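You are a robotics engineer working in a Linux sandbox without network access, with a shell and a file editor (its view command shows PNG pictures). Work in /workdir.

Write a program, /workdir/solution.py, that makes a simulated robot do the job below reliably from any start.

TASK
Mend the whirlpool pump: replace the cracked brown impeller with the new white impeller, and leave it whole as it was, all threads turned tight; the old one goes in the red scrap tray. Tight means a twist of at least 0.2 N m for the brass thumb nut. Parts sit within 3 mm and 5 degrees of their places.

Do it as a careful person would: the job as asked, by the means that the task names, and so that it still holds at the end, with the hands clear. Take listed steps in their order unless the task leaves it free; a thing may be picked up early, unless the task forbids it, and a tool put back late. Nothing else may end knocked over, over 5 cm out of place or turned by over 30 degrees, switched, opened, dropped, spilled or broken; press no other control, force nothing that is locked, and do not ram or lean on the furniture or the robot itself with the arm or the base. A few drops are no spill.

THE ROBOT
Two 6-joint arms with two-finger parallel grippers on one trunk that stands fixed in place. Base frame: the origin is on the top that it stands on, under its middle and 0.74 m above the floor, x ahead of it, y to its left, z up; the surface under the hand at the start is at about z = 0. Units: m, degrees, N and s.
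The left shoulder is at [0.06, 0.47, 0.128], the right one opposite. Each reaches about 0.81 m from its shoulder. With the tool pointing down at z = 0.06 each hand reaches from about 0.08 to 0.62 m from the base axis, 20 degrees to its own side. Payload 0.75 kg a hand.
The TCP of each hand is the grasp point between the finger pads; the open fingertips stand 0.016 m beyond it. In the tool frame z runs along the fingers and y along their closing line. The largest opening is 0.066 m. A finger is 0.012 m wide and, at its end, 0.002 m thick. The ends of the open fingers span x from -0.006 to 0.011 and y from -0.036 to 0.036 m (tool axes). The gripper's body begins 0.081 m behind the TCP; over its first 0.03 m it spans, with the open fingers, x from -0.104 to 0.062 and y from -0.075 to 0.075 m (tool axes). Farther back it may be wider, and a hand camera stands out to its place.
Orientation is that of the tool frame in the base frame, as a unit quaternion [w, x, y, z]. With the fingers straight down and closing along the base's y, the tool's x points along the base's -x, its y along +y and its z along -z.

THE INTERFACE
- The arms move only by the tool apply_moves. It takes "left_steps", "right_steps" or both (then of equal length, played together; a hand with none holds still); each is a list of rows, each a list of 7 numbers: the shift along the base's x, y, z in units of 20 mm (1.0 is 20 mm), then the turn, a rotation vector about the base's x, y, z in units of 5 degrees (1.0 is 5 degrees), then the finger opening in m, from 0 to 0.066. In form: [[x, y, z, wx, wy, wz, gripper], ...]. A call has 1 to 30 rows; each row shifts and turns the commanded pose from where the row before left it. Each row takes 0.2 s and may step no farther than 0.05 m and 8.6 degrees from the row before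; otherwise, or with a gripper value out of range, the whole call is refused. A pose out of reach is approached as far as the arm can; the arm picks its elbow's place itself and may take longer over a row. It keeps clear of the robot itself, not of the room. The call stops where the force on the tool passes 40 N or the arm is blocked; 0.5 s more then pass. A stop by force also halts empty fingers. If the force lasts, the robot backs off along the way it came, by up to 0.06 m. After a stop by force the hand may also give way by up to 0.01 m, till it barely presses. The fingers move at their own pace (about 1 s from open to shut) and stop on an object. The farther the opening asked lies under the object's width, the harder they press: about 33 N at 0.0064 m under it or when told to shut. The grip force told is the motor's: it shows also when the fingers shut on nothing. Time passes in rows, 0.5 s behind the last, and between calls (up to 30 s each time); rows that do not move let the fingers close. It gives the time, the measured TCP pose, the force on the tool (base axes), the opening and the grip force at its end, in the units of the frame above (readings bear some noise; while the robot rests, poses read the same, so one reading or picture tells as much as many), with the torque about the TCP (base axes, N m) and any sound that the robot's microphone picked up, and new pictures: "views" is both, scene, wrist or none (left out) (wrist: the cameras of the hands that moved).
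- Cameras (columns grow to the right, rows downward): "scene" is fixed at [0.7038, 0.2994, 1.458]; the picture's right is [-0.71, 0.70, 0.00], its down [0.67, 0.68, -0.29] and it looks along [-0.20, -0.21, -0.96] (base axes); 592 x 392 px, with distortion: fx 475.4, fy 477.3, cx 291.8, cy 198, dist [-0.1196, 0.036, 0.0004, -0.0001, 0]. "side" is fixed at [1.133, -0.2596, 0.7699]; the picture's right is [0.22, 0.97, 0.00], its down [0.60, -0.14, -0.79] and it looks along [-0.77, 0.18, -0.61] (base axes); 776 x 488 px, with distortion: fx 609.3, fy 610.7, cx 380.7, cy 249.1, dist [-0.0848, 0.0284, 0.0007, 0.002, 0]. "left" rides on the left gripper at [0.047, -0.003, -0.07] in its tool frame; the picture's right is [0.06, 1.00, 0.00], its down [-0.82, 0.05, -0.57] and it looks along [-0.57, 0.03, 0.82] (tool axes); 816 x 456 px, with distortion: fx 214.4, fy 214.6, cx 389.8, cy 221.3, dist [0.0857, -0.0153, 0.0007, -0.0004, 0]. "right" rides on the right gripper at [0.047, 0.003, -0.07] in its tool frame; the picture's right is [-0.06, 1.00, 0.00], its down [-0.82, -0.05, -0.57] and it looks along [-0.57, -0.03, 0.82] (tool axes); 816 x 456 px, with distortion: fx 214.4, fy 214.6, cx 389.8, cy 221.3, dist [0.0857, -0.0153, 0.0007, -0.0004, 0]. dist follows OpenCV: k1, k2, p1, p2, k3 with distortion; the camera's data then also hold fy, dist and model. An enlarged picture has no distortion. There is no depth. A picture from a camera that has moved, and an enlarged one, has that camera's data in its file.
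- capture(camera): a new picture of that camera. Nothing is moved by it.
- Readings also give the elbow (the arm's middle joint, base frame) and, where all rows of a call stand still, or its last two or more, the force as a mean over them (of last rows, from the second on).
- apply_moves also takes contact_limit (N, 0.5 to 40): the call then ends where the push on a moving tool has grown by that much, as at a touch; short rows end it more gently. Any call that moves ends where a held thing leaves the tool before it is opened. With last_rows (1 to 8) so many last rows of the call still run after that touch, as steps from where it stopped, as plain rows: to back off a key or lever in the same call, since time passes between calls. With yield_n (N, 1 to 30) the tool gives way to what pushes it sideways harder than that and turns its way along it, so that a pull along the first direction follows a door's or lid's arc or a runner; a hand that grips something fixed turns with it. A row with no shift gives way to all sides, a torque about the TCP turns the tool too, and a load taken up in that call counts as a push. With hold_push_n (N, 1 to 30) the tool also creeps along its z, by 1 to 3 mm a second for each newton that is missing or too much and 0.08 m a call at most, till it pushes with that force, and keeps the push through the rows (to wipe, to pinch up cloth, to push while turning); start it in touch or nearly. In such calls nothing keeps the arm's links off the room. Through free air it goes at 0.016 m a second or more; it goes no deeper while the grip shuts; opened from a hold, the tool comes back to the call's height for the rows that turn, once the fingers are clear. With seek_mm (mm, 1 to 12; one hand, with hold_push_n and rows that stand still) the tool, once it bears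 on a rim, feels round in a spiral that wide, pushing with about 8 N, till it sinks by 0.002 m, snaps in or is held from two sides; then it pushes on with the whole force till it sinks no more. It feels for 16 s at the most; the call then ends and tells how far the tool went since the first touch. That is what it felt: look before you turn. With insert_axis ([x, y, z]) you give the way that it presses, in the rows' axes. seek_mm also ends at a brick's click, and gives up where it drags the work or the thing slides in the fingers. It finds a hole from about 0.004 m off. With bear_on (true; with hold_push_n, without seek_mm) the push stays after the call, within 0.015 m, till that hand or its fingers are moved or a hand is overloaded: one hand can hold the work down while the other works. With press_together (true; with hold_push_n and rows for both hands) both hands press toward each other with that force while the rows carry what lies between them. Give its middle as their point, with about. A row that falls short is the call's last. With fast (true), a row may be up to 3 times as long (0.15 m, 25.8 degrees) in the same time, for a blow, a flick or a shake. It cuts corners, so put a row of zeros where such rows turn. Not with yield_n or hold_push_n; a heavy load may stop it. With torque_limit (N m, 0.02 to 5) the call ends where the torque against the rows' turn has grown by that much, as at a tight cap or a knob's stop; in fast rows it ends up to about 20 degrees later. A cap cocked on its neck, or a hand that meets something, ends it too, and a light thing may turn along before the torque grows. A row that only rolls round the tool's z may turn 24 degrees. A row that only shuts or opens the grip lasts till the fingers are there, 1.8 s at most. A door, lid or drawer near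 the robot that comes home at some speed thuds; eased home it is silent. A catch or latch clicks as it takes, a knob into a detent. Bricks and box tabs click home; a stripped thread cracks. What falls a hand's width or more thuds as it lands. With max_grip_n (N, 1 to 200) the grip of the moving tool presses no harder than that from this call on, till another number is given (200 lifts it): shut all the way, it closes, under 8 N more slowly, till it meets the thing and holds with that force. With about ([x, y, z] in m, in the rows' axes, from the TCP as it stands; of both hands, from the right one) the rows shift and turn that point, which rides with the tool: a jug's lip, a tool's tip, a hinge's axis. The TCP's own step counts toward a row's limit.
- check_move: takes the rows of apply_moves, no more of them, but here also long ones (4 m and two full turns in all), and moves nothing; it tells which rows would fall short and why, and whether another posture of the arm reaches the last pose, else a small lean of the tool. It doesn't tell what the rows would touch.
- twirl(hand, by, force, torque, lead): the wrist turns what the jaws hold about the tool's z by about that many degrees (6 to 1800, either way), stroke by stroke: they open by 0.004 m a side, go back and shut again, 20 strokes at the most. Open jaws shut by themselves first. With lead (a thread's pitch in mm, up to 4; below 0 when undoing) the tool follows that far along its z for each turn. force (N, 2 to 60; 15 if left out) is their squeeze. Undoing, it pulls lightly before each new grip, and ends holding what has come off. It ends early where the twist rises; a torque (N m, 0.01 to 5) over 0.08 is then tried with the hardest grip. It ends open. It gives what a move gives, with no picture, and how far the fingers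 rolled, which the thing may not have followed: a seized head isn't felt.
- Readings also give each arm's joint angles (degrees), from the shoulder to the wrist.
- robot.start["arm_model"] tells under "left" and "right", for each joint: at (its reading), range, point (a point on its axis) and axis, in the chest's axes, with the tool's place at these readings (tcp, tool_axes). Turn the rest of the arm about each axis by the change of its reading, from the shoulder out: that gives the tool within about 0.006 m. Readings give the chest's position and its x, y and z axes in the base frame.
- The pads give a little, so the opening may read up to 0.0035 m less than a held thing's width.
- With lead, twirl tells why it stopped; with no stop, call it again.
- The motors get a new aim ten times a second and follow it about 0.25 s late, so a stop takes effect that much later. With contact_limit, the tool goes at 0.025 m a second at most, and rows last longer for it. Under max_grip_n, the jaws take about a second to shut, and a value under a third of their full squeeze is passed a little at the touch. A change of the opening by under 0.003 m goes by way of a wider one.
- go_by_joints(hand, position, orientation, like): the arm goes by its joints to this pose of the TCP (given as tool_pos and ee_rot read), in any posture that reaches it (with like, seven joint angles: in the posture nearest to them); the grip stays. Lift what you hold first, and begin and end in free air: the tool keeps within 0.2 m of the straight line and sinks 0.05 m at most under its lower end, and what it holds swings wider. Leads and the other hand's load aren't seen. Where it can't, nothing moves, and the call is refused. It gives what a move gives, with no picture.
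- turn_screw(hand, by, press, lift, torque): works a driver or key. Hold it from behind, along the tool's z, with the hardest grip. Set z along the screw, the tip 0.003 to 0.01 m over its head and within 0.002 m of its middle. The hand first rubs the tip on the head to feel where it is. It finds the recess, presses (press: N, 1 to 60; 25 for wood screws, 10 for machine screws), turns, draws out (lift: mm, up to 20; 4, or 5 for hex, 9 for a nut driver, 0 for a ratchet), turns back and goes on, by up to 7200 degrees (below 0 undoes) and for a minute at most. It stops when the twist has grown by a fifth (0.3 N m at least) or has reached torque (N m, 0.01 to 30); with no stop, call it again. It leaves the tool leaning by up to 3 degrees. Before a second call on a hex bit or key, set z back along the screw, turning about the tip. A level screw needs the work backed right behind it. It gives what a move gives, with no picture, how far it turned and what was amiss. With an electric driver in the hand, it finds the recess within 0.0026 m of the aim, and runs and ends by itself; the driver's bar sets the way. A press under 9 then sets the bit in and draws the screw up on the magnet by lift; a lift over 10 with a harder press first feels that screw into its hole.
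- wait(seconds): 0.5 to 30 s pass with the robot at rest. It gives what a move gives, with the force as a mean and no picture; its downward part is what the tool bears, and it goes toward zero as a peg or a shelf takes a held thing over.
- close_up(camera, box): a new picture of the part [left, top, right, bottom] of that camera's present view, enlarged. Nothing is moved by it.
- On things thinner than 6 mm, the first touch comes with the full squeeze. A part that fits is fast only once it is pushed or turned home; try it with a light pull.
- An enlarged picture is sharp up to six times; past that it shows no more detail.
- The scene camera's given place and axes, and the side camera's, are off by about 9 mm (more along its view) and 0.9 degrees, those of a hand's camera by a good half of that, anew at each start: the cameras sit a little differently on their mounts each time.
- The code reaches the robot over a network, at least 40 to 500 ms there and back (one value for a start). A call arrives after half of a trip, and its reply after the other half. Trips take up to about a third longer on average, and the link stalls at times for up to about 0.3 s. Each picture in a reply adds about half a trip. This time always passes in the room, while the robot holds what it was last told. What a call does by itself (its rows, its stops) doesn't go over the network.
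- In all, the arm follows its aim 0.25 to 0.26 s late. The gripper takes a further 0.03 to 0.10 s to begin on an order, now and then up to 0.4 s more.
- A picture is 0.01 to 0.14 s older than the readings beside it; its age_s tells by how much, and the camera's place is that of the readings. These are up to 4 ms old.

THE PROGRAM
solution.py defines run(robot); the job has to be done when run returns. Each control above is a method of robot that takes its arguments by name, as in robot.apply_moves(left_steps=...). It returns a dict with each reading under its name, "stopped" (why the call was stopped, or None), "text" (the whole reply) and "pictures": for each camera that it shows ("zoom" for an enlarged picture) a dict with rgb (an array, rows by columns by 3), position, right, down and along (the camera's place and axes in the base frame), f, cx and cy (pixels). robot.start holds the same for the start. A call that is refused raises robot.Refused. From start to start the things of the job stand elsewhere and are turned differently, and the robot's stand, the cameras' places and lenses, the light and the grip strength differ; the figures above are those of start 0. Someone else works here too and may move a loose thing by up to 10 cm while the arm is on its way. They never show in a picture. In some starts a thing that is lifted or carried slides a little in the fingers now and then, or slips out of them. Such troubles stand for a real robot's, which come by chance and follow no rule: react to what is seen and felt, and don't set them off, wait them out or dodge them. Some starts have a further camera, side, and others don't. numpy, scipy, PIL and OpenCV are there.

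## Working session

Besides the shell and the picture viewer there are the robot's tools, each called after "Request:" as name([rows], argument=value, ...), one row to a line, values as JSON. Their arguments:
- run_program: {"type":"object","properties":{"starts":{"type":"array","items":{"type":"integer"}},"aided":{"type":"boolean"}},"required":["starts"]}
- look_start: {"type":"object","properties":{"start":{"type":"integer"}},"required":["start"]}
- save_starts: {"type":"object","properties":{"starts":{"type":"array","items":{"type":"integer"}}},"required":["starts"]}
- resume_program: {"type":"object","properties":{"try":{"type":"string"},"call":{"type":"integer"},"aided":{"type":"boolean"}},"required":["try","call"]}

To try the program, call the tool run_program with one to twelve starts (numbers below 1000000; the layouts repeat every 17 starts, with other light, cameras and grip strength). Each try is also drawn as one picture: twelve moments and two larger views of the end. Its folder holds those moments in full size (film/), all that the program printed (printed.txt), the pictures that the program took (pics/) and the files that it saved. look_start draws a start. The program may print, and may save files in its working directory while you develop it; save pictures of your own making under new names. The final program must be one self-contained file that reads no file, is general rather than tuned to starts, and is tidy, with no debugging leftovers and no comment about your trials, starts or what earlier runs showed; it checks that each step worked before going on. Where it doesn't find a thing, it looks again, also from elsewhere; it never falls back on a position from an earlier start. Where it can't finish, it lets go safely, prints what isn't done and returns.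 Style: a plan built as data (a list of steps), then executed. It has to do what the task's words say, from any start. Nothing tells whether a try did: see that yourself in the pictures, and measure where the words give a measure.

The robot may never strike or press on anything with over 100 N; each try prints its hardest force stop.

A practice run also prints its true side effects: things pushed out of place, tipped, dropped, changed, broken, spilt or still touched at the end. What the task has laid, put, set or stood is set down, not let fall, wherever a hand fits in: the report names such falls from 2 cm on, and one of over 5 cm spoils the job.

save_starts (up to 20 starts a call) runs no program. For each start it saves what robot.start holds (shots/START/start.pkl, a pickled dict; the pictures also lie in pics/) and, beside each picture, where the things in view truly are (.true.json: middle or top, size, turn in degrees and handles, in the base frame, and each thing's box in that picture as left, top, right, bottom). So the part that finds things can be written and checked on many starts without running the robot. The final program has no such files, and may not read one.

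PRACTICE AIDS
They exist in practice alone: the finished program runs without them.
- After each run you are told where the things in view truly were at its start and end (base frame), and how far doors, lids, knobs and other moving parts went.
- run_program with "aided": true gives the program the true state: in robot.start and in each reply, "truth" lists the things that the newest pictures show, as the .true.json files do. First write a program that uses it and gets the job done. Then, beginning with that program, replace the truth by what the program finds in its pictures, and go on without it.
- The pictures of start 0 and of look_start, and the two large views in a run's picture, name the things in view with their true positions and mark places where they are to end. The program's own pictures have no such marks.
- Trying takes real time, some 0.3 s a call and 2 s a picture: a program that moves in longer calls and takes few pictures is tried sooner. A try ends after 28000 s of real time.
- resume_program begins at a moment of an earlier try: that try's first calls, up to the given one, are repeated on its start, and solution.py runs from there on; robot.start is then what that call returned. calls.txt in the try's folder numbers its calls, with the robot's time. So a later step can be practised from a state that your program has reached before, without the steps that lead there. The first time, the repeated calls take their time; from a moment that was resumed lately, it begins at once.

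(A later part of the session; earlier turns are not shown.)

```bash
cd /workdir && grep -n "SCREW_ON" runs/021_start0/log.txt | head -2; awk '$1>=125 && $1<=198' runs/021_start0/log.txt | cut -c1-220
```

```text
129:  93  240.2 SCREW_ON the third nut
248: 177  428.1 SCREW_ON the third nut
 126  306.4    #36 nut 0.85 [347.3 -19.8 147.5] y-43.5 ax(0.5,-0.1)
 127  309.5    >r 4 p[347.7 -19.7 171.3] y-143 l-3 lag[-0.8 0.1 -11.3] [-2.7  0.9  0.1] w44.8 F[13.0, 21.5, 5.1] T0.00 
 129  309.5    #37 nut 0.84 [347.9 -19.9 147.3] y-43.5 ax(0.7,0.2)
 130  316.6   >r 16 p[347.9 -23.0 170.1] y-103 l-2 lag[-0.6 -3.2 -9.5] [-2.2 -0.   0.1] w23.6 F[-10.4, -17.2, -8.5] T0.04 
 131  320.9   >r 16 p[348.2 -22.9 180.6] y-144 l-3 lag[-0.3 -3.1 -2.0] [-2.1  0.7 -0.6] w38.3 F[-4.4, -6.7, -1.4] T0.02 
 132  320.9   TRUTH moto 294 31 81 y117 t0 | cove 295 31 167 y117 t0 | nut 351 -23 165 y-90 t0 | nut 285 108 160 y117 t0 | impe 294 31 155 y117 t0
 133  320.9   #38 nut 0.81 [346.9 -22.3 146.7] y-43.5 ax(0.9,0.5)
 134  324.0   >r 1 p[347.8 -22.0 180.4] y-143 l-3 lag[0.1 -2.6 -3.8] [-2.1  0.6 -0.3] w38.3 F[-7.8, -13.5, -5.8] T0.00 
 134  324.0   = recentre 0.01116
 135  329.0   >r 16 p[347.6 -22.8 173.1] y-103 l-2 lag[-0.1 -3.4 -8.1] [-2.   0.1  0.4] w23.0 F[-7.9, -12.9, -3.0] T0.02 
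 136  333.4   >r 16 p[348.0 -20.5 179.6] y-143 l-4 lag[0.3 -1.1 -4.6] [-1.9  0.6 -0.5] w38.1 F[7.8, 10.9, 5.6] T-0.00 
 137  333.4   TRUTH nut 351 -23 164 y-28 t0 | leaf 378 -398 133 y140 t0
 138  333.4   #39 nut 0.82 [346.7 -21.7 145.6] y-43.5 ax(1.2,-0.2)
 139  336.6   >r 1 p[347.2 -21.2 176.8] y-143 l-3 lag[0.3 -0.8 -8.9] [-2.3  0.8 -0.1] w38.1 F[11.5, 17.4, 5.9] T-0.02 
 139  336.6   = recentre 0.01003
 140  341.7   >r 16 p[346.5 -25.1 173.2] y-102 l-2 lag[-0.4 -4.7 -12.5] [-2.7  0.4  0.5] w23.2 F[-6.7, -11.8, -6.7] T0.03 
 141  346.1   >r 16 p[346.7 -23.0 184.0] y-144 l-4 lag[-0.2 -2.6 -1.7] [-2.   0.6 -0.6] w38.4 F[-0.8, -1.6, 0.7] T0.04 
 142  346.1   TRUTH moto 294 29 81 y116 t0 | cove 295 30 167 y116 t0 | impe 561 -96 16 y-178 t0 | nut 224 -5 160 y116 t0 | nut 351 -25 163 y8 t0 | nut 286 107 160 y116 t0 | impe 294 29 155 y116 t0 | tray 516 -248 7 y135 
 143  346.1   #40 nut 0.72 [346.4 -23.7 144.8] y-43.5 ax(0.9,0.3)
 144  349.4   >r 1 p[346.7 -22.3 181.3] y-143 l-4 lag[-0.0 -1.3 -3.3] [-2.1  0.3 -0.3] w38.4 F[6.5, 9.9, 5.9] T0.03 
 144  349.4   = recentre 0.009272
 145  354.6   >r 16 p[346.5 -24.0 176.6] y-102 l-2 lag[-0.2 -3.0 -8.0] [-2.   0.1  0.5] w25.7 F[-10.4, -17.6, -6.9] T0.06 
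 146  359.1   >r 16 p[346.2 -22.6 183.0] y-143 l-4 lag[-0.5 -1.6 -1.6] [-1.9  0.4 -0.4] w38.5 F[2.6, 4.9, 3.8] T-0.03 
 147  359.1   TRUTH nut 351 -25 163 y43 t0 | tray 98 160 15 y150 t0
 148  359.1   #41 nut 0.76 [346.8 -23.7 144.1] y-43.5 ax(-0.1,1.0)
 149  362.3   >r 1 p[346.1 -22.7 181.7] y-143 l-4 lag[-0.8 -1.2 -1.9] [-2.   0.4 -0.3] w38.5 F[7.1, 8.7, 5.5] T-0.04 
 149  362.3   = recentre 0.008495
 150  367.3   >r 16 p[346.6 -23.9 179.0] y-102 l-3 lag[-0.3 -2.4 -4.6] [-1.7 -0.1  0.5] w25.4 F[-9.7, -15.9, -4.2] T0.02 
 151  371.6   >r 16 p[345.9 -24.4 182.1] y-143 l-4 lag[-1.0 -2.9 -1.5] [-2.   0.4 -0.5] w37.6 F[-1.3, -2.3, 0.8] T0.01 
 152  371.6   TRUTH nut 351 -25 162 y79 t0
 153  371.6   #42 nut 0.77 [345.9 -22.5 143.0] y-43.5 ax(0.8,-1.4)
 154  374.8   >r 1 p[345.5 -24.0 181.8] y-143 l-4 lag[-1.4 -3.2 -0.8] [-2.   0.4 -0.4] w37.6 F[-6.0, -11.7, -2.7] T0.02 
 154  374.8   = recentre 0.007459
 155  380.1   >r 16 p[346.4 -24.4 176.4] y-103 l-2 lag[-0.5 -3.6 -6.2] [-2.   0.1  0.1] w25.7 F[-9.3, -17.4, -5.9] T0.04 
 156  384.4   >r 16 p[346.6 -22.9 179.5] y-143 l-4 lag[-0.3 -2.1 -3.1] [-2.   0.5 -0.4] w37.6 F[-3.3, -7.1, -3.0] T0.03 
 157  384.4   TRUTH nut 351 -25 161 y115 t0
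 158  384.4   #43 nut 0.75 [346.7 -23.6 142.3] y-43.5 ax(0.7,0.4)
 159  387.9   >r 1 p[346.4 -22.9 179.4] y-143 l-4 lag[-0.5 -1.7 -3.0] [-2.   0.4 -0.3] w37.6 F[-4.4, -6.4, -2.7] T0.01 
 159  387.9   = recentre 0.006755
 159  387.9   DRAW_TIGHT
 160  391.2    >r 9 p[347.6 -22.2 171.3] y72 l3 lag[0.7 -1.0 -11.1] [-0.9  1.7  0.6] w23.3 F[15.3, 20.9, 6.3] T0.07 
 161  392.4    >r 1 p[347.7 -22.2 171.2] y71 l3 lag[0.8 -1.0 -11.2] [-1.   1.6  0.8] w23.3 F[14.5, 21.5, 6.8] T0.04 
 162  393.6    >r 1 p[347.7 -22.3 171.2] y68 l3 lag[0.8 -1.1 -11.2] [-1.   1.4  0.5] w23.3 F[0.4, 0.7, -1.6] T0.06 
 163  394.7    >r 1 p[347.7 -22.3 171.2] y67 l3 lag[0.8 -1.1 -11.2] [-1.   1.4  1. ] w23.3 F[13.7, 21.9, 6.5] T0.07 
 164  397.8    >r 9 p[346.2 -23.8 180.4] y-143 l-3 lag[-0.7 -2.6 -2.0] [-2.1  0.6 -0.5] w38.4 F[-1.1, -0.7, 0.4] T-0.04 
 164  397.8   = draw_tight 0.02848
 165  403.2   >r 16 p[346.0 -21.0 178.9] y-102 l-3 lag[-0.9 0.2 -3.5] [-1.2 -0.7  1.2] w22.7 F[-7.1, -13.4, -3.5] T0.14 
 166  407.6   >r 16 p[346.2 -23.7 180.6] y-143 l-3 lag[-0.7 -2.5 -1.8] [-2.1  0.6 -0.5] w37.9 F[0.8, -0.5, 2.3] T0.03 
 167  407.6   TRUTH moto 295 25 81 y114 t0 | cove 296 26 167 y114 t0 | nut 224 -6 160 y114 t0 | nut 349 -31 160 y-105 t0 | nut 290 103 160 y114 t0 | impe 295 25 155 y114 t0
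 168  407.6   #44 nut 0.83 [344.9 -29.7 141.5] y-43.5 ax(0.7,0.1)
 169  410.6   >r 1 p[345.6 -24.4 173.1] y-143 l-3 lag[-0.4 -0.2 -8.3] [-2.7  1.  -0.4] w37.9 F[10.1, 16.4, 5.5] T-0.01 
 169  410.6   = recentre 0.006
 169  410.6   DRAW_TIGHT
 170  413.8    >r 9 p[347.4 -25.3 168.5] y72 l3 lag[1.4 -1.1 -12.9] [-1.   1.8  0.3] w22.2 F[10.4, 16.3, -0.4] T0.10 
 171  415.0    >r 1 p[347.5 -25.4 168.5] y70 l3 lag[1.5 -1.2 -12.9] [-1.   1.8  0.3] w22.2 F[9.6, 13.1, -0.1] T0.08 
 172  416.3    >r 1 p[347.6 -25.4 168.5] y68 l3 lag[1.6 -1.2 -12.9] [-1.1  1.6  0.5] w22.2 F[5.4, 7.8, 0.0] T0.05 
 173  417.5    >r 1 p[347.7 -25.5 168.5] y67 l3 lag[1.7 -1.3 -12.9] [-1.2  1.5  0.7] w22.2 F[8.2, 13.4, -0.4] T0.08 
 174  420.5    >r 9 p[344.9 -25.9 178.1] y-143 l-3 lag[-1.1 -1.7 -3.3] [-2.1  0.6 -0.5] w38.7 F[-0.4, -1.3, 0.7] T-0.01 
 174  420.5   = draw_tight 0.03133
 175  424.5   >r 16 p[353.5 -37.7 175.7] y66 l3 lag[0.0 0.0 0.0] [0. 0. 0.] w11.1 F[-8.9, -12.6, -5.7] T0.00 stopped in row 11 (right hand): the held thing left the tool; the commanded pose is now th
 175  424.5   !!TROUBLE the right arm was stopped in row 11 (right hand): the held thing left the tool; the commanded pose is now the measured one
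 175  424.5 RECOVER
 176  426.1  >r 1 p[353.7 -38.1 175.8] y66 l2 lag[0.2 -0.4 0.1] [-0.2  0.  -0. ] w45.3 F[-7.1, -9.8, -4.0] T-0.02 
 177  428.1  >r 5 p[354.5 -37.0 222.5] y66 l3 lag[1.0 0.7 1.8] [ 0.3 -0.2 -0. ] w45.3 F[-11.0, -15.8, -9.2] T-0.06 
 177  428.1 SCREW_ON the third nut
 177  428.1  TIGHTEN third nut
 177  428.1   SET_ROUND third nut -1
 177  428.1    = stance (right [-0.2 -0.3 7.0] y57.1 ax(1.4,2.1) DOWN -160 160)
 178  437.4    >r 28 p[345.8 -29.9 228.4] y-143 l0 lag[1.2 0.6 1.9] [-1.5  1.9 -0. ] w45.3 F[-12.8, -17.5, -10.2] T-0.04 
 179  437.4    TRUTH moto 304 28 81 y120 t0 | cove 305 29 167 y120 t0 | impe 561 -96 16 y-178 t0 | nut 237 -11 160 y120 t0 | nut 364 -21 160 y-145 t0 | nut 290 105 160 y120 t0 | impe 304 28 155 y120 t0 | leaf 378 -398 13
 179  437.4    #45 pump12 0.78 [301.1 30.4 135.8] y119.4 ax(0.0,-0.2)
 179  437.4    #46 nut 0.86 [361.0 -20.3 142.6] y-40.6 ax(-0.7,-0.3)
 179  437.4    twist [-0.9  1.1  0. ]
 179  437.4    = see_pump [-73.5 -27.4 6.9] y-160.0 ax(0.2,0.7)
 180  442.8    >r 7 p[361.2 -21.7 206.6] y-143 l-1 lag[1.1 2.5 -1.1] [-1.4  2.2  0. ] w45.3 F[7.1, 12.4, 6.7] T-0.00 
 181  445.6    >r 7 p[360.0 -20.9 208.3] y-143 l-2 lag[0.9 2.5 -2.4] [-1.8  2.3 -0.4] w45.3 F[0.4, 0.2, 0.1] T0.00 
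 182  445.6    TRUTH tray 516 -248 7 y135 t0 | tray 98 160 15 y150 t0
 183  445.6    #47 nut 0.82 [360.2 -20.6 141.9] y-40.6 ax(0.3,0.5)
 184  448.5    >r 3 p[360.0 -21.0 170.2] y-143 l-1 lag[0.9 2.4 -11.0] [-2.4  2.8 -0.4] w45.3 F[16.7, 24.0, 6.1] T-0.04 
 186  448.5    #48 nut 0.80 [360.2 -20.2 141.6] y-40.6 ax(0.7,0.1)
 187  456.3   >r 16 p[359.5 -18.9 180.9] y-102 l-2 lag[0.4 4.5 -0.3] [-2.   1.1  1. ] w18.7 F[-11.1, -14.0, -5.2] T0.12 
 188  460.9   >r 16 p[360.9 -24.1 182.9] y-144 l-2 lag[1.8 -0.7 1.7] [-1.5  2.  -0.8] w38.7 F[-10.1, -16.3, -6.3] T0.02 
 189  460.9   TRUTH moto 307 21 81 y117 t0 | cove 307 21 167 y117 t0 | nut 237 -14 160 y117 t0 | nut 364 -32 160 y20 t0 | nut 297 99 160 y117 t0 | impe 307 21 155 y117 t0
 190  460.9   #49 nut 0.82 [359.6 -31.0 142.1] y-40.6 ax(0.8,0.3)
 191  464.4   >r 1 p[360.6 -24.3 172.7] y-143 l-2 lag[2.3 2.1 -6.6] [-2.1  2.3 -0.4] w38.4 F[7.4, 9.9, 1.2] T-0.02 
 191  464.4   = recentre 0.006505
 191  464.4   DRAW_TIGHT
 192  467.6    >r 9 p[362.3 -25.5 168.9] y72 l4 lag[4.0 0.9 -10.4] [-0.5  0.6  0.1] w23.5 F[8.4, 12.8, 0.3] T0.04 
 193  468.8    >r 1 p[362.4 -25.5 168.9] y70 l4 lag[4.1 0.9 -10.4] [-0.6  0.4  0.3] w23.5 F[6.6, 8.0, -1.0] T0.07 
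 194  469.9    >r 1 p[362.6 -25.6 168.9] y68 l4 lag[4.3 0.8 -10.4] [-0.7  0.4  0.2] w23.5 F[6.1, 8.8, 0.3] T0.08 
 195  471.3    >r 1 p[362.7 -25.7 168.9] y66 l4 lag[4.4 0.7 -10.4] [-0.8  0.2  0.3] w23.5 F[6.8, 8.3, -0.8] T0.06 
 196  474.5    >r 9 p[360.0 -27.6 180.8] y-143 l-2 lag[1.7 -1.2 1.5] [-1.5  1.9 -0.5] w38.5 F[-12.3, -18.2, -6.7] T-0.03 
 196  474.5   = draw_tight -0.02615
 197  479.1   >r 16 p[353.1 -22.5 178.5] y5 l4 lag[0.0 0.0 0.0] [0. 0. 0.] w0.0 F[4.9, 10.0, 3.8] T-0.03 stopped in row 13 (right hand): the held thing left the tool; the commanded pose is now th
 197  479.1   !!TROUBLE the right arm was stopped in row 13 (right hand): the held thing left the tool; the commanded pose is now the measured one
 197  479.1 RECOVER
 198  480.9  >r 1 p[360.1 -27.9 178.6] y5 l4 lag[7.0 -5.4 0.1] [-0.3 -0.2 -0.4] w44.8 F[6.7, 6.3, 4.6] T0.01 
```

View /workdir/runs/021_start3/film.png

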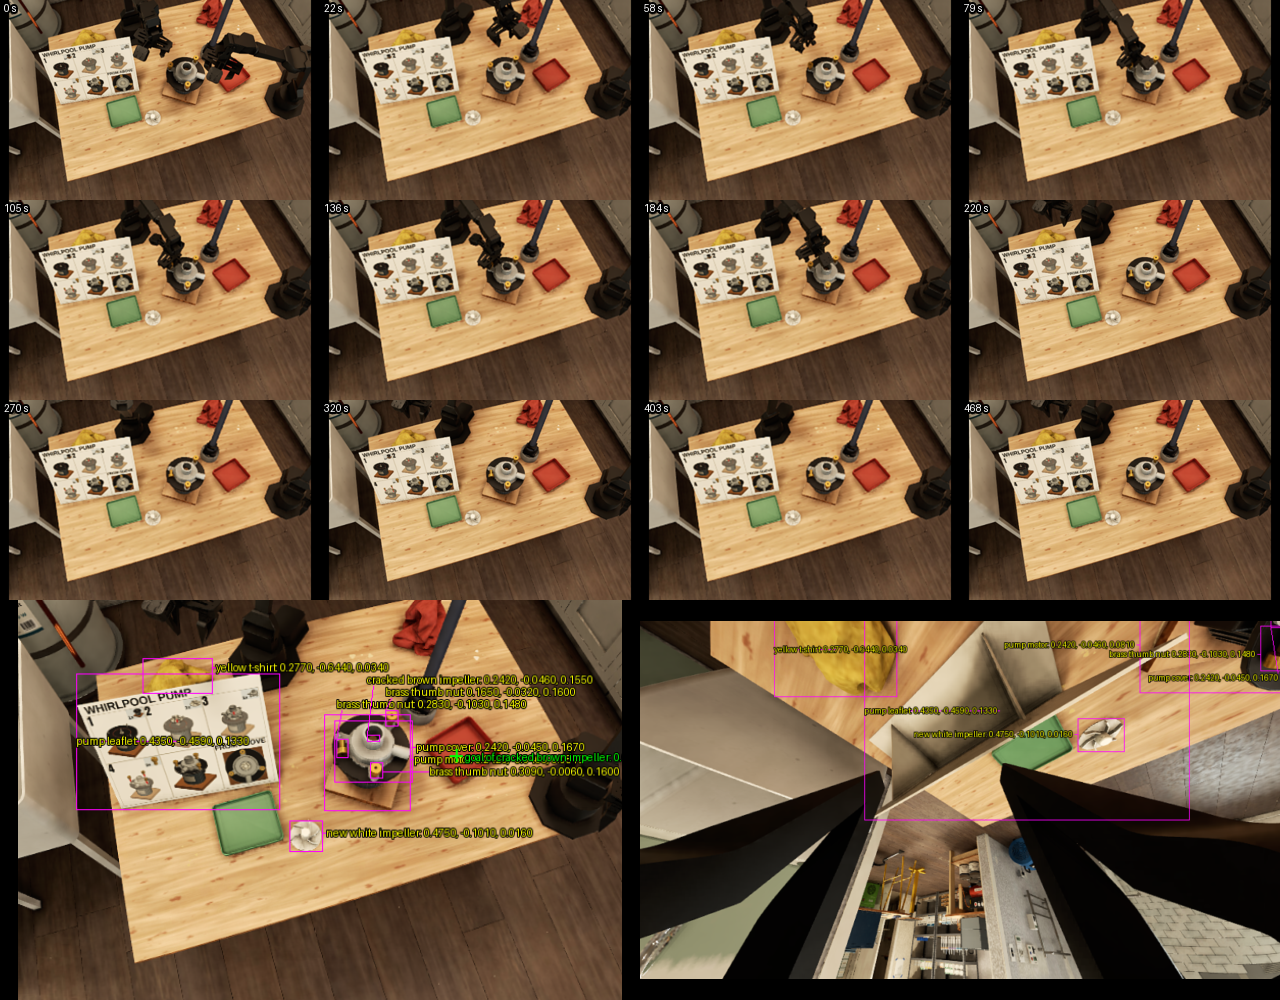

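```bash
cd /workdir && awk '$1>=84 && $1<=98' runs/021_start6/log.txt | cut -c1-200; echo; awk '$1>=86 && $1<=125' runs/021_start3/log.txt | cut -c1-200
```

```text
  84  179.3   >r 4 p[120.2 -138.0 230.8] y80 l-0 lag[-1.1 -3.1 -6.4] [-0.6  0.9  0.2] w24.8 F[-0.1, -3.5, -7.3] T0.03 
  85  180.1  >r 1 p[130.9 -136.4 228.4] y80 l-1 lag[-1.3 -4.4 -2.4] [-0.4  0.6 -0.1] w24.8 F[-2.6, -9.2, -5.5] T-0.05 
  86  181.1  >r 1 p[130.9 -135.9 228.7] y80 l-1 lag[-1.3 -3.9 -2.1] [-0.3  0.6  0. ] w40.2 F[-2.5, -9.1, -4.5] T0.00 
  86  181.1  !!TROUBLE let go on purpose
  86  181.1 RECOVER
  87  182.5  >r 1 p[130.7 -135.7 228.9] y80 l-1 lag[-1.5 -3.7 -1.9] [-0.2  0.8  0. ] w55.2 F[-1.2, -6.6, -4.2] T-0.01 
  88  184.1  >r 5 p[131.5 -134.9 274.4] y80 l-1 lag[-0.7 -2.9 -1.4] [-0.2  0.7  0.1] w55.2 F[-2.0, -8.9, -7.3] T0.01 
  88  184.1 LAY_ASIDE the first nut
  88  184.1  PICK first nut
  88  184.1   LOCATE first nut
  88  184.1    INSPECT first nut 
  89  186.9     >r 3 p[131.0 -132.6 319.9] y78 l-0 lag[-0.8 -1.5 -1.8] [-0.   0.7  0.2] w66.0 F[-3.1, -10.4, -9.2] T0.00 
  90  186.9     TRUTH nut 164 -143 146 y-128 t77
  90  186.9     #22 nut 0.79 [140.3 -135.7 159.0] y-3.5 ax(64.5,-23.7)
  92  186.9     #23 nut 0.69 [140.7 -135.3 153.8] y-3.9 ax(63.5,-24.1)
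  92  186.9   !!TROUBLE no arm can take the first nut
  92  186.9 RECOVER
  93  195.1  >r 1 p[131.0 -131.7 321.1] y78 l-0 lag[-0.8 -0.6 -0.6] [-0.   0.7  0.2] w66.0 F[-1.7, -5.4, -4.1] T0.03 
  94  196.7  >r 5 p[131.8 -132.9 365.3] y78 l-0 lag[0.0 -1.8 -1.4] [-0.2  0.5  0.2] w66.0 F[-3.2, -10.4, -11.1] T-0.03 
  94  196.7 LAY_ASIDE the first nut
  94  196.7  PICK first nut
  94  196.7   LOCATE first nut
  94  196.7    INSPECT first nut 
  95  199.8     >r 3 p[141.0 -129.1 317.3] y77 l-1 lag[-0.9 1.4 -4.4] [-0.7  0.8  0.2] w66.0 F[3.2, 12.5, 7.7] T0.02 
  96  199.8     #24 nut 0.79 [141.2 -135.6 155.7] y-3.9 ax(64.4,-24.1)
  98  199.8     #25 nut 0.74 [141.4 -134.2 152.6] y-4.6 ax(63.6,-24.9)
  98  199.8   !!TROUBLE no arm can take the first nut
  98  199.8 RECOVER

  86  197.9  >r 1 p[263.4 -116.5 225.9] y61 l-1 lag[-3.9 -1.6 0.4] [-0.2  0.8  0. ] w25.6 F[-6.2, -11.3, -8.0] T-0.02 
  87  199.4  >r 1 p[263.4 -116.2 226.2] y61 l-1 lag[-3.9 -1.3 0.7] [-0.   0.8  0. ] w39.8 F[1.0, 2.4, 1.1] T0.01 
  87  199.4  !!TROUBLE let go on purpose
  87  199.4 RECOVER
  88  200.5  >r 1 p[263.5 -116.3 226.1] y61 l-1 lag[-3.8 -1.4 0.6] [-0.   0.8  0. ] w54.6 F[1.5, 2.4, 1.1] T-0.04 
  89  202.2  >r 5 p[263.9 -115.2 270.1] y61 l-1 lag[-3.4 -0.3 -0.4] [0.  0.7 0.1] w54.6 F[-7.1, -11.5, -8.0] T0.05 
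  89  202.2 LAY_ASIDE the first nut
  89  202.2  PICK first nut
  89  202.2   LOCATE first nut
  89  202.2    INSPECT first nut 
  90  205.2     >r 3 p[262.2 -113.8 319.2] y60 l-1 lag[-2.5 -0.5 1.6] [0.  1.1 0.2] w65.8 F[-7.3, -13.0, -11.8] T0.08 
  91  205.2     TRUTH nut 283 -103 148 y-61 t90
  91  205.2     #22 nut 0.67 [263.2 -93.5 160.0] y1.0 ax(31.1,-58.8)
  93  205.2     #23 nut 0.60 [263.4 -93.7 163.1] y-0.3 ax(29.7,-60.3) DOWN
  93  205.2    CHANGES
  93  205.2     WITHDRAW
  94  219.4      >r 14 p[296.3 -467.4 334.4] y1 l15 lag[-1.6 2.6 2.6] [0.7 0.5 0.7] w65.8 F[7.0, 0.2, 8.1] T0.03 
  95  219.4    INSPECT first nut 
  96  224.9     >r 13 p[95.0 -659.9 176.6] y-79 l0 lag[-2.4 0.9 6.6] [-0.2 -0.9  0.3] w65.8 F[1.3, -0.1, 4.7] T-0.02 
  97  224.9     #24 nut 0.33 [47.4 -611.2 9.9] y-2.1 ax(-47.4,42.1)
  97  224.9    INSPECT first nut 
  98  232.2     >r 7 p[-36.5 -671.4 171.2] y-115 l-0 lag[2.4 4.6 1.2] [ 0.2 -0.7  0.6] w65.8 F[4.3, 6.1, -3.1] T-0.01 
  99  232.2     #25 nut 0.96 [32.1 -620.5 8.1] y4.4 ax(43.9,44.2)
 101  232.2     #26 nut 0.92 [30.1 -616.8 7.9] y4.5 ax(43.7,44.3)
 101  232.2   = best_grip (right [-1.1 -3.3 6.1] y-109.0 ax(9.4,28.2) DOWN)
 102  242.1   >r 13 p[47.4 -599.6 102.6] y-104 l-29 lag[-2.3 -0.5 35.0] [-0.7 -0.1  4.9] w45.7 F[0.8, -1.3, 4.7] T-0.00 
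 104  242.1   #27 nut 0.22 [6.4 -652.9 -2.7] y4.8 ax(43.6,44.7)
 104  242.1   !!TROUBLE the first nut is not where it should be
 104  242.1 RECOVER
 105  244.9  >r 1 p[47.2 -599.2 102.1] y-104 l-29 lag[-2.5 -0.1 34.5] [-0.6 -0.1  4.8] w60.8 F[0.1, -0.8, -1.0] T0.02 
 106  246.5  >r 5 p[49.1 -595.6 143.3] y-104 l-31 lag[-0.6 3.5 30.7] [ 0.4 -0.7  4.6] w60.8 F[0.7, -1.4, -6.7] T-0.02 
 106  246.5 LAY_ASIDE the first nut
 106  246.5  PICK first nut
 106  246.5   LOCATE first nut
 106  246.5    CHANGES
 106  246.5     WITHDRAW
 107  252.9      >r 21 p[295.0 -470.0 360.8] y3 l14 lag[-2.9 0.0 29.0] [-2.4  0.8  3.1] w60.8 F[-2.1, -0.1, -4.3] T-0.01 
 108  252.9    INSPECT first nut 
 109  259.1     >r 15 p[36.5 -673.5 205.1] y-92 l0 lag[-1.3 -0.2 35.1] [0.1 1.7 4.4] w65.7 F[0.5, -1.7, 5.5] T0.00 
 110  259.1     #28 nut 0.44 [64.3 -598.3 14.1] y5.0 ax(-44.7,-45.3)
 110  259.1    INSPECT first nut 
 111  266.1     >r 9 p[-100.1 -551.9 202.4] y-148 l-0 lag[-1.5 0.1 32.4] [1.6 0.7 4.3] w65.7 F[-3.0, -3.0, 2.0] T0.03 
 112  266.1     #29 nut 0.52 [-52.8 -547.6 9.9] y8.8 ax(0.2,84.6)
 114  266.1     #30 nut 0.47 [-51.9 -548.6 12.8] y9.3 ax(-0.3,84.8)
 114  266.1    INSPECT first nut 
 115  276.1     >r 15 p[-10.4 -808.4 199.6] y-97 l-0 lag[-1.3 4.8 29.6] [0.6 1.4 4.2] w65.7 F[2.1, 9.6, -5.4] T-0.02 
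 116  276.1     #31 nut 0.86 [21.2 -737.0 9.2] y5.1 ax(43.7,45.3)
 118  276.1     #32 nut 0.86 [18.4 -733.7 9.2] y4.7 ax(44.1,44.8)
 118  276.1   = best_grip (right [3.2 3.2 5.4] y45.3 ax(-26.9,-27.2) DOWN)
 119  298.1   >r 26 p[40.1 -708.4 101.7] y49 l-39 lag[-2.3 1.0 35.1] [1.7 0.6 3.9] w45.5 F[1.9, 0.2, 5.4] T-0.07 
 120  298.1   TRUTH cove 309 -642 -243 y-135 t0 | tray 309 -642 -251 y135 t0
 121  298.1   #33 nut 0.40 [49.5 -746.4 22.4] y4.9 ax(44.2,45.3)
 121  298.1   !!TROUBLE the first nut is not where it should be
 121  298.1 RECOVER
 122  300.8  >r 1 p[39.9 -708.3 101.2] y49 l-39 lag[-2.5 1.1 34.6] [1.7 0.6 3.7] w60.4 F[-3.4, 2.5, 1.2] T-0.09 
 123  302.5  >r 5 p[39.1 -704.8 139.1] y49 l-39 lag[-3.3 4.6 27.5] [2.8 1.  4. ] w60.4 F[-1.0, -1.7, -6.5] T0.01 
 123  302.5 LAY_ASIDE the first nut
 123  302.5  PICK first nut
 123  302.5   LOCATE first nut
 123  302.5    INSPECT first nut 
 124  309.3     >r 23 p[15.9 -739.4 199.0] y-94 l-1 lag[-1.7 -0.7 29.0] [1.3 1.4 4.4] w65.5 F[0.5, -10.4, 4.2] T0.02 
 125  309.3     TRUTH moto 242 -46 81 y-170 t0
 125  309.3     #34 nut 0.70 [61.4 -741.7 8.2] y4.7 ax(44.4,44.9)
```

```bash
cd /workdir && grep -v "^ *[0-9]* *[0-9.]* *>" runs/021_start5/log.txt | awk '$1>=10' | grep -v TRUTH | cut -c1-120 | head -120; awk '$1>=300' runs/021_start5/log.txt | cut -c1-200
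```

```text
  10   34.8 pattern dark 4 0.92 [380.0 50.0 135.0] y0.0 ax(0.0,0.0)
  10   34.8 pattern paper 4 0.96 [406.3 -333.3 0.0] y138.0 ax(0.0,0.0)
  10   34.8 pattern red 3 1.00 [62.7 221.0 0.0] y142.1 ax(0.0,0.0)
  10   34.8 pattern pale 2 1.00 [526.6 -141.0 0.0] y0.0 ax(0.0,0.0)
  10   34.8 LAY_ASIDE the third nut
  10   34.8  UNSCREW third nut
  10   34.8   SET_ROUND third nut 1
  10   34.8    = stance (left [-1.6 1.8 6.6] y-49.2 ax(12.9,-15.0) DOWN -35 35)
  13   47.0    = calibrate 0.952
  15   56.0    #3 pump12 0.86 [375.9 63.9 137.7] y126.8 ax(0.1,0.3)
  15   56.0    #4 nut 0.91 [441.3 20.8 143.4] y-33.2 ax(-0.0,0.5)
  15   56.0    twist [3.7 0.2 0. ]
  15   56.0    = see_pump [-73.6 -26.5 5.6] y-160.0 ax(0.2,0.1)
  19   63.9    #5 nut 0.86 [441.9 22.0 143.6] y-33.2 ax(0.1,0.4)
  22   66.4    #6 nut 0.83 [441.7 22.3 143.9] y-33.2 ax(-0.1,-0.2)
  22   66.4   LOOSEN
  36   99.9   #7 nut 0.85 [442.2 21.9 144.1] y-33.2 ax(-0.3,0.3)
  37  102.5   = recentre 0.006659
  49  130.1   #8 nut 0.90 [442.1 21.6 145.5] y-33.2 ax(-0.4,0.4)
  50  132.5   = recentre 0.008062
  62  158.6   #9 nut 0.90 [441.9 21.6 146.3] y-33.2 ax(-0.1,0.0)
  63  161.2   = recentre 0.008881
  75  188.3   #10 nut 0.87 [442.5 21.7 147.0] y-33.2 ax(0.0,0.2)
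  76  190.8   = recentre 0.009636
  88  218.2   #11 nut 0.87 [442.2 21.5 148.0] y-33.2 ax(-0.2,0.4)
  89  220.7   = recentre 0.0106
 101  248.3   #12 nut 0.87 [442.4 21.3 149.2] y-33.2 ax(-0.1,0.5)
 102  250.7   = recentre 0.01176
 114  277.1   #13 nut 0.89 [442.0 21.3 149.3] y-33.2 ax(-0.1,0.5)
 115  279.6   = recentre 0.01187
 116  281.4  PICK third nut
 116  281.4   = best_grip (left [-2.3 2.7 6.1] y-49.6 ax(18.9,-22.4) DOWN)
 118  287.6   #14 pump12 0.83 [376.5 64.9 138.1] y127.2 ax(0.3,-0.0)
 118  287.6   #15 nut 0.88 [442.9 21.9 148.9] y-32.8 ax(-0.0,0.4)
 118  287.6   twist [ 3.9 -0.1  0. ]
 118  287.6   = see_pump [-74.4 -26.9 11.2] y-160.0 ax(0.6,0.0)
 121  294.4   #16 nut 0.86 [443.4 22.3 149.7] y-32.8 ax(-0.2,0.7)
 124  296.9   #17 nut 0.78 [443.2 23.5 150.2] y-32.8 ax(-0.1,0.2)
 130  302.2   #18 nut 0.78 [441.9 22.8 163.0] y-49.3 ax(-1.9,1.2)
 130  302.2   #19 pump11 0.75 [377.3 64.4 137.2] y127.8 ax(0.1,0.2)
 130  302.2   twist [ 4.2 -0.1  0. ]
 130  302.2   = see_pump [-72.5 -25.4 25.8] y-177.1 ax(2.1,1.0)
 132  304.8  #20 nut 0.93 [443.1 21.5 196.9] y-49.3 ax(-3.0,2.0)
 132  304.8  PUT_DOWN left
 134  312.3   #21 nut 0.93 [175.6 -56.5 51.0] y-90.7 ax(0.6,0.1)
 139  318.5   LET_GO left
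 143  321.7   #22 nut 0.89 [176.0 -56.8 4.3] y-90.3 ax(-0.4,0.7)
 143  321.7 SCREW_ON the third nut
 143  321.7  SLIP_ON third nut 0.021 0.012 8 0.0009
 143  321.7   PICK third nut
 143  321.7    = best_grip (right [-0.9 -3.4 6.1] y74.3 ax(7.8,28.8) DOWN)
 148  341.0    = calibrate 0.884
 151  349.4    #23 nut 0.77 [174.4 -55.2 1.8] y-90.3 ax(-2.0,0.8)
 151  349.4    twist [ 2.2 -0.2  0. ]
 155  355.4    #24 nut 0.80 [170.2 -53.4 1.7] y-90.3 ax(0.1,-0.4)
 158  357.8    #25 nut 0.73 [169.6 -53.9 1.9] y-90.3 ax(0.2,-0.3)
 161  362.0   #26 nut 0.85 [171.0 -56.4 35.5] y74.1 ax(2.1,-0.4)
 163  370.4   #27 nut 0.90 [442.0 19.4 188.4] y58.2 ax(0.8,-0.2)
 163  370.4   #28 pump11 0.79 [377.5 65.6 135.4] y125.8 ax(-0.4,0.2)
 163  370.4   twist [ 2.6 -0.1  0. ]
 163  370.4   = see_pump [-75.5 -25.5 52.3] y-67.6 ax(-1.0,-0.8)
 163  370.4   ALIGN third nut [-73.3 -26.7 27.0] y-70.0 ax(0.0,-0.0) 0.00045
 169  382.5    #29 nut 0.88 [440.5 21.4 164.0] y55.8 ax(0.3,-0.2)
 169  382.5    #30 pump11 0.67 [375.6 66.8 136.0] y125.9 ax(-0.0,-0.1)
 169  382.5    twist [2.6 0.  0. ]
 169  382.5    = see_pump [-74.8 -26.0 28.0] y-70.1 ax(-0.3,-0.2)
 175  393.3    #31 nut 0.89 [439.6 23.3 162.2] y56.0 ax(-0.1,-0.0)
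 175  393.3    #32 pump11 0.42 [375.7 67.1 135.6] y125.9 ax(-0.1,0.1)
 176  393.3    #33 nut 0.89 [439.8 23.3 162.1] y56.0 ax(-0.5,0.1)
 176  393.3    #34 pump11 0.73 [375.4 66.7 136.4] y126.2 ax(0.1,-0.2)
 176  393.3    twist [2.4 0.1 0. ]
 176  393.3    = see_pump [-72.9 -26.3 26.0] y-70.2 ax(0.6,0.4)
 176  393.3    = see_pump [-72.9 -26.3 26.0] y-70.2 ax(0.6,0.4)
 182  407.6    #35 nut 0.90 [441.1 22.3 161.7] y56.1 ax(0.1,-0.1)
 182  407.6    #36 pump11 0.68 [376.5 66.3 135.6] y126.0 ax(-0.1,0.0)
 182  407.6    twist [2.5 0.2 0. ]
 182  407.6    = see_pump [-73.6 -26.4 26.0] y-69.9 ax(-0.2,-0.1)
 189  413.8   #37 nut 0.90 [441.4 22.8 147.8] y56.3 ax(-0.4,-0.5)
 189  413.8   #38 pump11 0.65 [376.2 65.9 135.9] y125.9 ax(0.1,-0.1)
 189  413.8   twist [2.4 0.3 0. ]
 189  413.8   = see_pump [-73.2 -27.5 12.1] y-69.6 ax(0.0,0.6)
 189  413.8   LET_GO right
 191  418.6  TIGHTEN third nut
 191  418.6   SET_ROUND third nut -1
 191  418.6    = stance (left [-1.6 1.8 6.6] y-49.6 ax(12.8,-15.1) DOWN -35 35)
 194  435.0    #39 pump12 0.86 [376.6 66.8 137.7] y126.7 ax(-0.2,-0.5)
 194  435.0    #40 nut 0.92 [442.4 23.7 148.9] y56.7 ax(-0.8,-0.3)
 194  435.0    twist [ 3.7 -0.3  0. ]
 194  435.0    = see_pump [-73.9 -27.0 11.4] y-70.0 ax(0.5,0.4)
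 198  443.9    #41 nut 0.86 [443.0 22.3 149.7] y-33.3 ax(-0.5,0.3)
 201  446.3    #42 nut 0.87 [443.2 22.6 149.3] y-33.3 ax(-0.5,0.2)
 213  475.2   #43 nut 0.66 [444.3 23.5 148.7] y-33.3 ax(-0.9,0.1)
 214  477.7   = recentre 0.01116
 226  504.9   #44 nut 0.89 [443.4 22.3 147.5] y-33.3 ax(-0.5,0.4)
 227  507.7   = recentre 0.01
 239  535.2   #45 nut 0.90 [443.5 21.7 146.6] y-33.3 ax(-0.7,0.1)
 240  537.6   = recentre 0.009048
 252  563.8   #46 nut 0.91 [443.1 21.6 145.6] y-33.3 ax(-0.7,0.4)
 253  566.5   = recentre 0.008128
 265  593.5   #47 nut 0.89 [443.0 21.6 144.6] y-33.3 ax(-0.6,0.2)
 266  596.0   = recentre 0.007061
 278  623.9   #48 nut 0.88 [442.9 21.7 143.8] y-33.3 ax(-0.6,0.3)
 279  626.4   = recentre 0.006307
 279  626.4   DRAW_TIGHT
 284  633.2   = draw_tight -0.01442
 296  661.1   #49 nut 0.88 [442.6 21.2 143.6] y-33.3 ax(-0.6,0.3)
 297  663.5   = recentre 0.006124
 297  663.5   DRAW_TIGHT
 311  679.1   = draw_tight 0.09462
 323  706.5   #50 nut 0.85 [442.9 20.8 143.2] y-33.3 ax(-0.4,0.4)
 324  709.1   = recentre 0.006
 324  709.1   DRAW_TIGHT
 327  713.3   = draw_tight 0.3692
 329  715.1   #51 pump12 0.87 [377.7 64.0 137.0] y126.4 ax(-0.2,0.2)
 329  715.1   #52 nut 0.91 [443.2 20.6 142.7] y-33.6 ax(-0.4,0.4)
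 329  715.1   twist [ 3.7 -0.1  0. ]
 329  715.1   = see_pump [-73.9 -27.0 5.3] y-160.0 ax(0.3,0.1)
 300  667.2    >l 1 p[440.4 23.3 179.7] y-37 l18 lag[0.3 1.5 -16.0] [0.5 2.1 2.1] w26.0 F[8.3, -9.4, 0.0] T0.44 
 301  668.3    >l 1 p[440.3 23.4 179.7] y-39 l18 lag[0.2 1.6 -16.0] [0.4 2.3 2. ] w26.1 F[1.8, -3.4, -0.8] T0.34 
 302  669.3    >l 1 p[439.8 23.8 180.2] y-41 l18 lag[-0.3 2.0 -15.5] [0.5 2.2 1.8] w26.1 F[-2.2, 2.7, -3.9] T0.34 
 303  670.3    >l 1 p[439.8 23.8 180.1] y-43 l18 lag[-0.3 2.0 -15.6] [0.6 2.3 1.7] w26.2 F[0.3, -1.8, -1.3] T0.33 
 304  671.3    >l 1 p[439.8 23.7 180.0] y-45 l18 lag[-0.3 1.9 -15.7] [0.6 2.4 1.8] w26.2 F[-6.0, 5.6, -4.9] T0.31 
 305  672.3    >l 1 p[439.4 24.1 180.5] y-47 l18 lag[-0.7 2.3 -15.2] [0.7 2.3 1.6] w26.2 F[-13.1, 14.3, -10.3] T0.31 
 306  673.3    >l 1 p[439.6 23.9 180.4] y-49 l18 lag[-0.5 2.1 -15.3] [0.7 2.3 1.6] w26.1 F[4.1, -3.7, -0.9] T0.28 
 307  674.3    >l 1 p[439.5 24.1 180.4] y-51 l18 lag[-0.6 2.3 -15.3] [0.7 2.3 1.4] w26.1 F[-13.2, 13.3, -8.8] T0.24 
 308  675.3    >l 1 p[439.4 24.2 180.5] y-53 l18 lag[-0.7 2.4 -15.2] [0.8 2.4 1.2] w26.2 F[-10.9, 11.7, -8.0] T0.25 
 309  676.3    >l 1 p[439.3 24.3 180.7] y-55 l18 lag[-0.8 2.5 -15.0] [0.9 2.4 1. ] w26.0 F[-15.1, 16.4, -10.2] T0.21 
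 310  677.3    >l 1 p[439.4 24.3 180.7] y-57 l18 lag[-0.7 2.5 -15.0] [0.9 2.4 1. ] w25.9 F[-15.6, 16.7, -10.8] T0.18 
 311  679.1    >l 4 p[441.3 23.1 180.3] y-16 l15 lag[1.2 1.3 -15.4] [ 1.1  1.2 -0.4] w37.8 F[16.5, -18.5, 4.1] T0.06 
 311  679.1   = draw_tight 0.09462
 312  681.9   >l 6 p[439.4 25.7 184.0] y-82 l15 lag[-0.7 3.9 -11.7] [1.  2.7 1.1] w28.1 F[-14.8, 15.9, -11.5] T0.18 
 313  684.0   >l 6 p[441.4 23.4 179.8] y-16 l15 lag[1.3 1.6 -15.9] [ 1.   1.2 -0.2] w37.8 F[12.5, -13.5, 1.2] T0.05 
 314  687.4   >l 6 p[439.1 26.4 184.5] y-83 l15 lag[-1.0 4.6 -11.2] [1.2 2.6 0.4] w27.7 F[-15.9, 19.2, -15.0] T0.09 
 315  690.0   >l 6 p[440.9 22.9 180.4] y-16 l15 lag[0.8 1.1 -15.3] [ 1.1  1.1 -0.4] w37.8 F[18.1, -19.3, 5.4] T0.00 
 316  693.3   >l 6 p[439.2 25.8 184.8] y-82 l15 lag[-0.9 4.0 -10.9] [0.9 2.6 0.9] w28.0 F[-0.8, 1.5, -2.2] T0.21 
 317  695.5   >l 6 p[440.6 22.8 180.7] y-16 l15 lag[0.5 1.0 -15.0] [ 0.9  1.2 -0.4] w37.9 F[13.4, -15.6, 2.0] T0.02 
 318  698.8   >l 6 p[439.0 26.1 187.3] y-82 l16 lag[-1.1 4.3 -8.4] [0.8 2.4 0.8] w27.9 F[-5.5, 5.0, -2.2] T0.20 
 319  701.0   >l 6 p[441.1 23.0 183.2] y-16 l16 lag[1.0 1.2 -12.5] [ 0.7  1.  -0.2] w37.5 F[7.0, -8.0, -0.7] T0.02 
 320  704.3   >l 6 p[439.3 25.5 186.4] y-82 l16 lag[-0.8 3.7 -9.3] [0.7 2.5 0.7] w28.1 F[-15.4, 16.0, -10.3] T0.22 
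 321  706.5   >l 6 p[440.7 23.2 181.8] y-16 l15 lag[0.6 1.4 -13.9] [ 0.9  1.1 -0.4] w38.0 F[14.2, -14.1, 4.0] T0.00 
 322  706.5   TRUTH moto 379 64 81 y124 t0 | impe 515 -139 20 y-85 t0 | nut 442 18 160 y39 t0 | impe 379 64 155 y124 t0
 323  706.5   #50 nut 0.85 [442.9 20.8 143.2] y-33.3 ax(-0.4,0.4)
 324  709.1   >l 1 p[440.6 23.0 182.5] y-16 l15 lag[0.1 1.5 -12.2] [ 0.9  1.1 -0.1] w38.0 F[14.8, -17.5, 5.8] T-0.04 
 324  709.1   = recentre 0.006
 324  709.1   DRAW_TIGHT
 325  710.7    >l 3 p[440.5 23.1 182.5] y-33 l18 lag[-0.0 1.6 -12.2] [0.3 1.8 2. ] w25.6 F[12.9, -14.2, 3.3] T0.33 
 326  711.7    >l 1 p[440.5 23.1 182.5] y-34 l18 lag[-0.0 1.6 -12.2] [0.1 2.1 2.7] w25.6 F[11.6, -13.1, 2.7] T0.46 
 327  713.3    >l 3 p[441.4 23.5 181.1] y-16 l16 lag[0.9 2.0 -13.6] [ 0.7  0.9 -0.4] w37.8 F[14.9, -16.3, 5.1] T0.03 
 327  713.3   = draw_tight 0.3692
 328  715.1   >l 5 p[434.3 31.1 225.5] y-16 l15 lag[2.3 0.1 -17.2] [1.2 1.1 0.2] w45.8 F[0.2, 0.5, -5.9] T-0.04 
 329  715.1   TRUTH nut 442 18 160 y38 t0
 329  715.1   #51 pump12 0.87 [377.7 64.0 137.0] y126.4 ax(-0.2,0.2)
 329  715.1   #52 nut 0.91 [443.2 20.6 142.7] y-33.6 ax(-0.4,0.4)
 329  715.1   twist [ 3.7 -0.1  0. ]
 329  715.1   = see_pump [-73.9 -27.0 5.3] y-160.0 ax(0.3,0.1)
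 330  726.0 >l 18 p[299.7 471.4 335.0] y-0 l15 lag[1.6 1.3 3.2] [-0.6 -0.1 -0.2] w45.8 F[6.2, 1.2, 5.5] T0.00 
```

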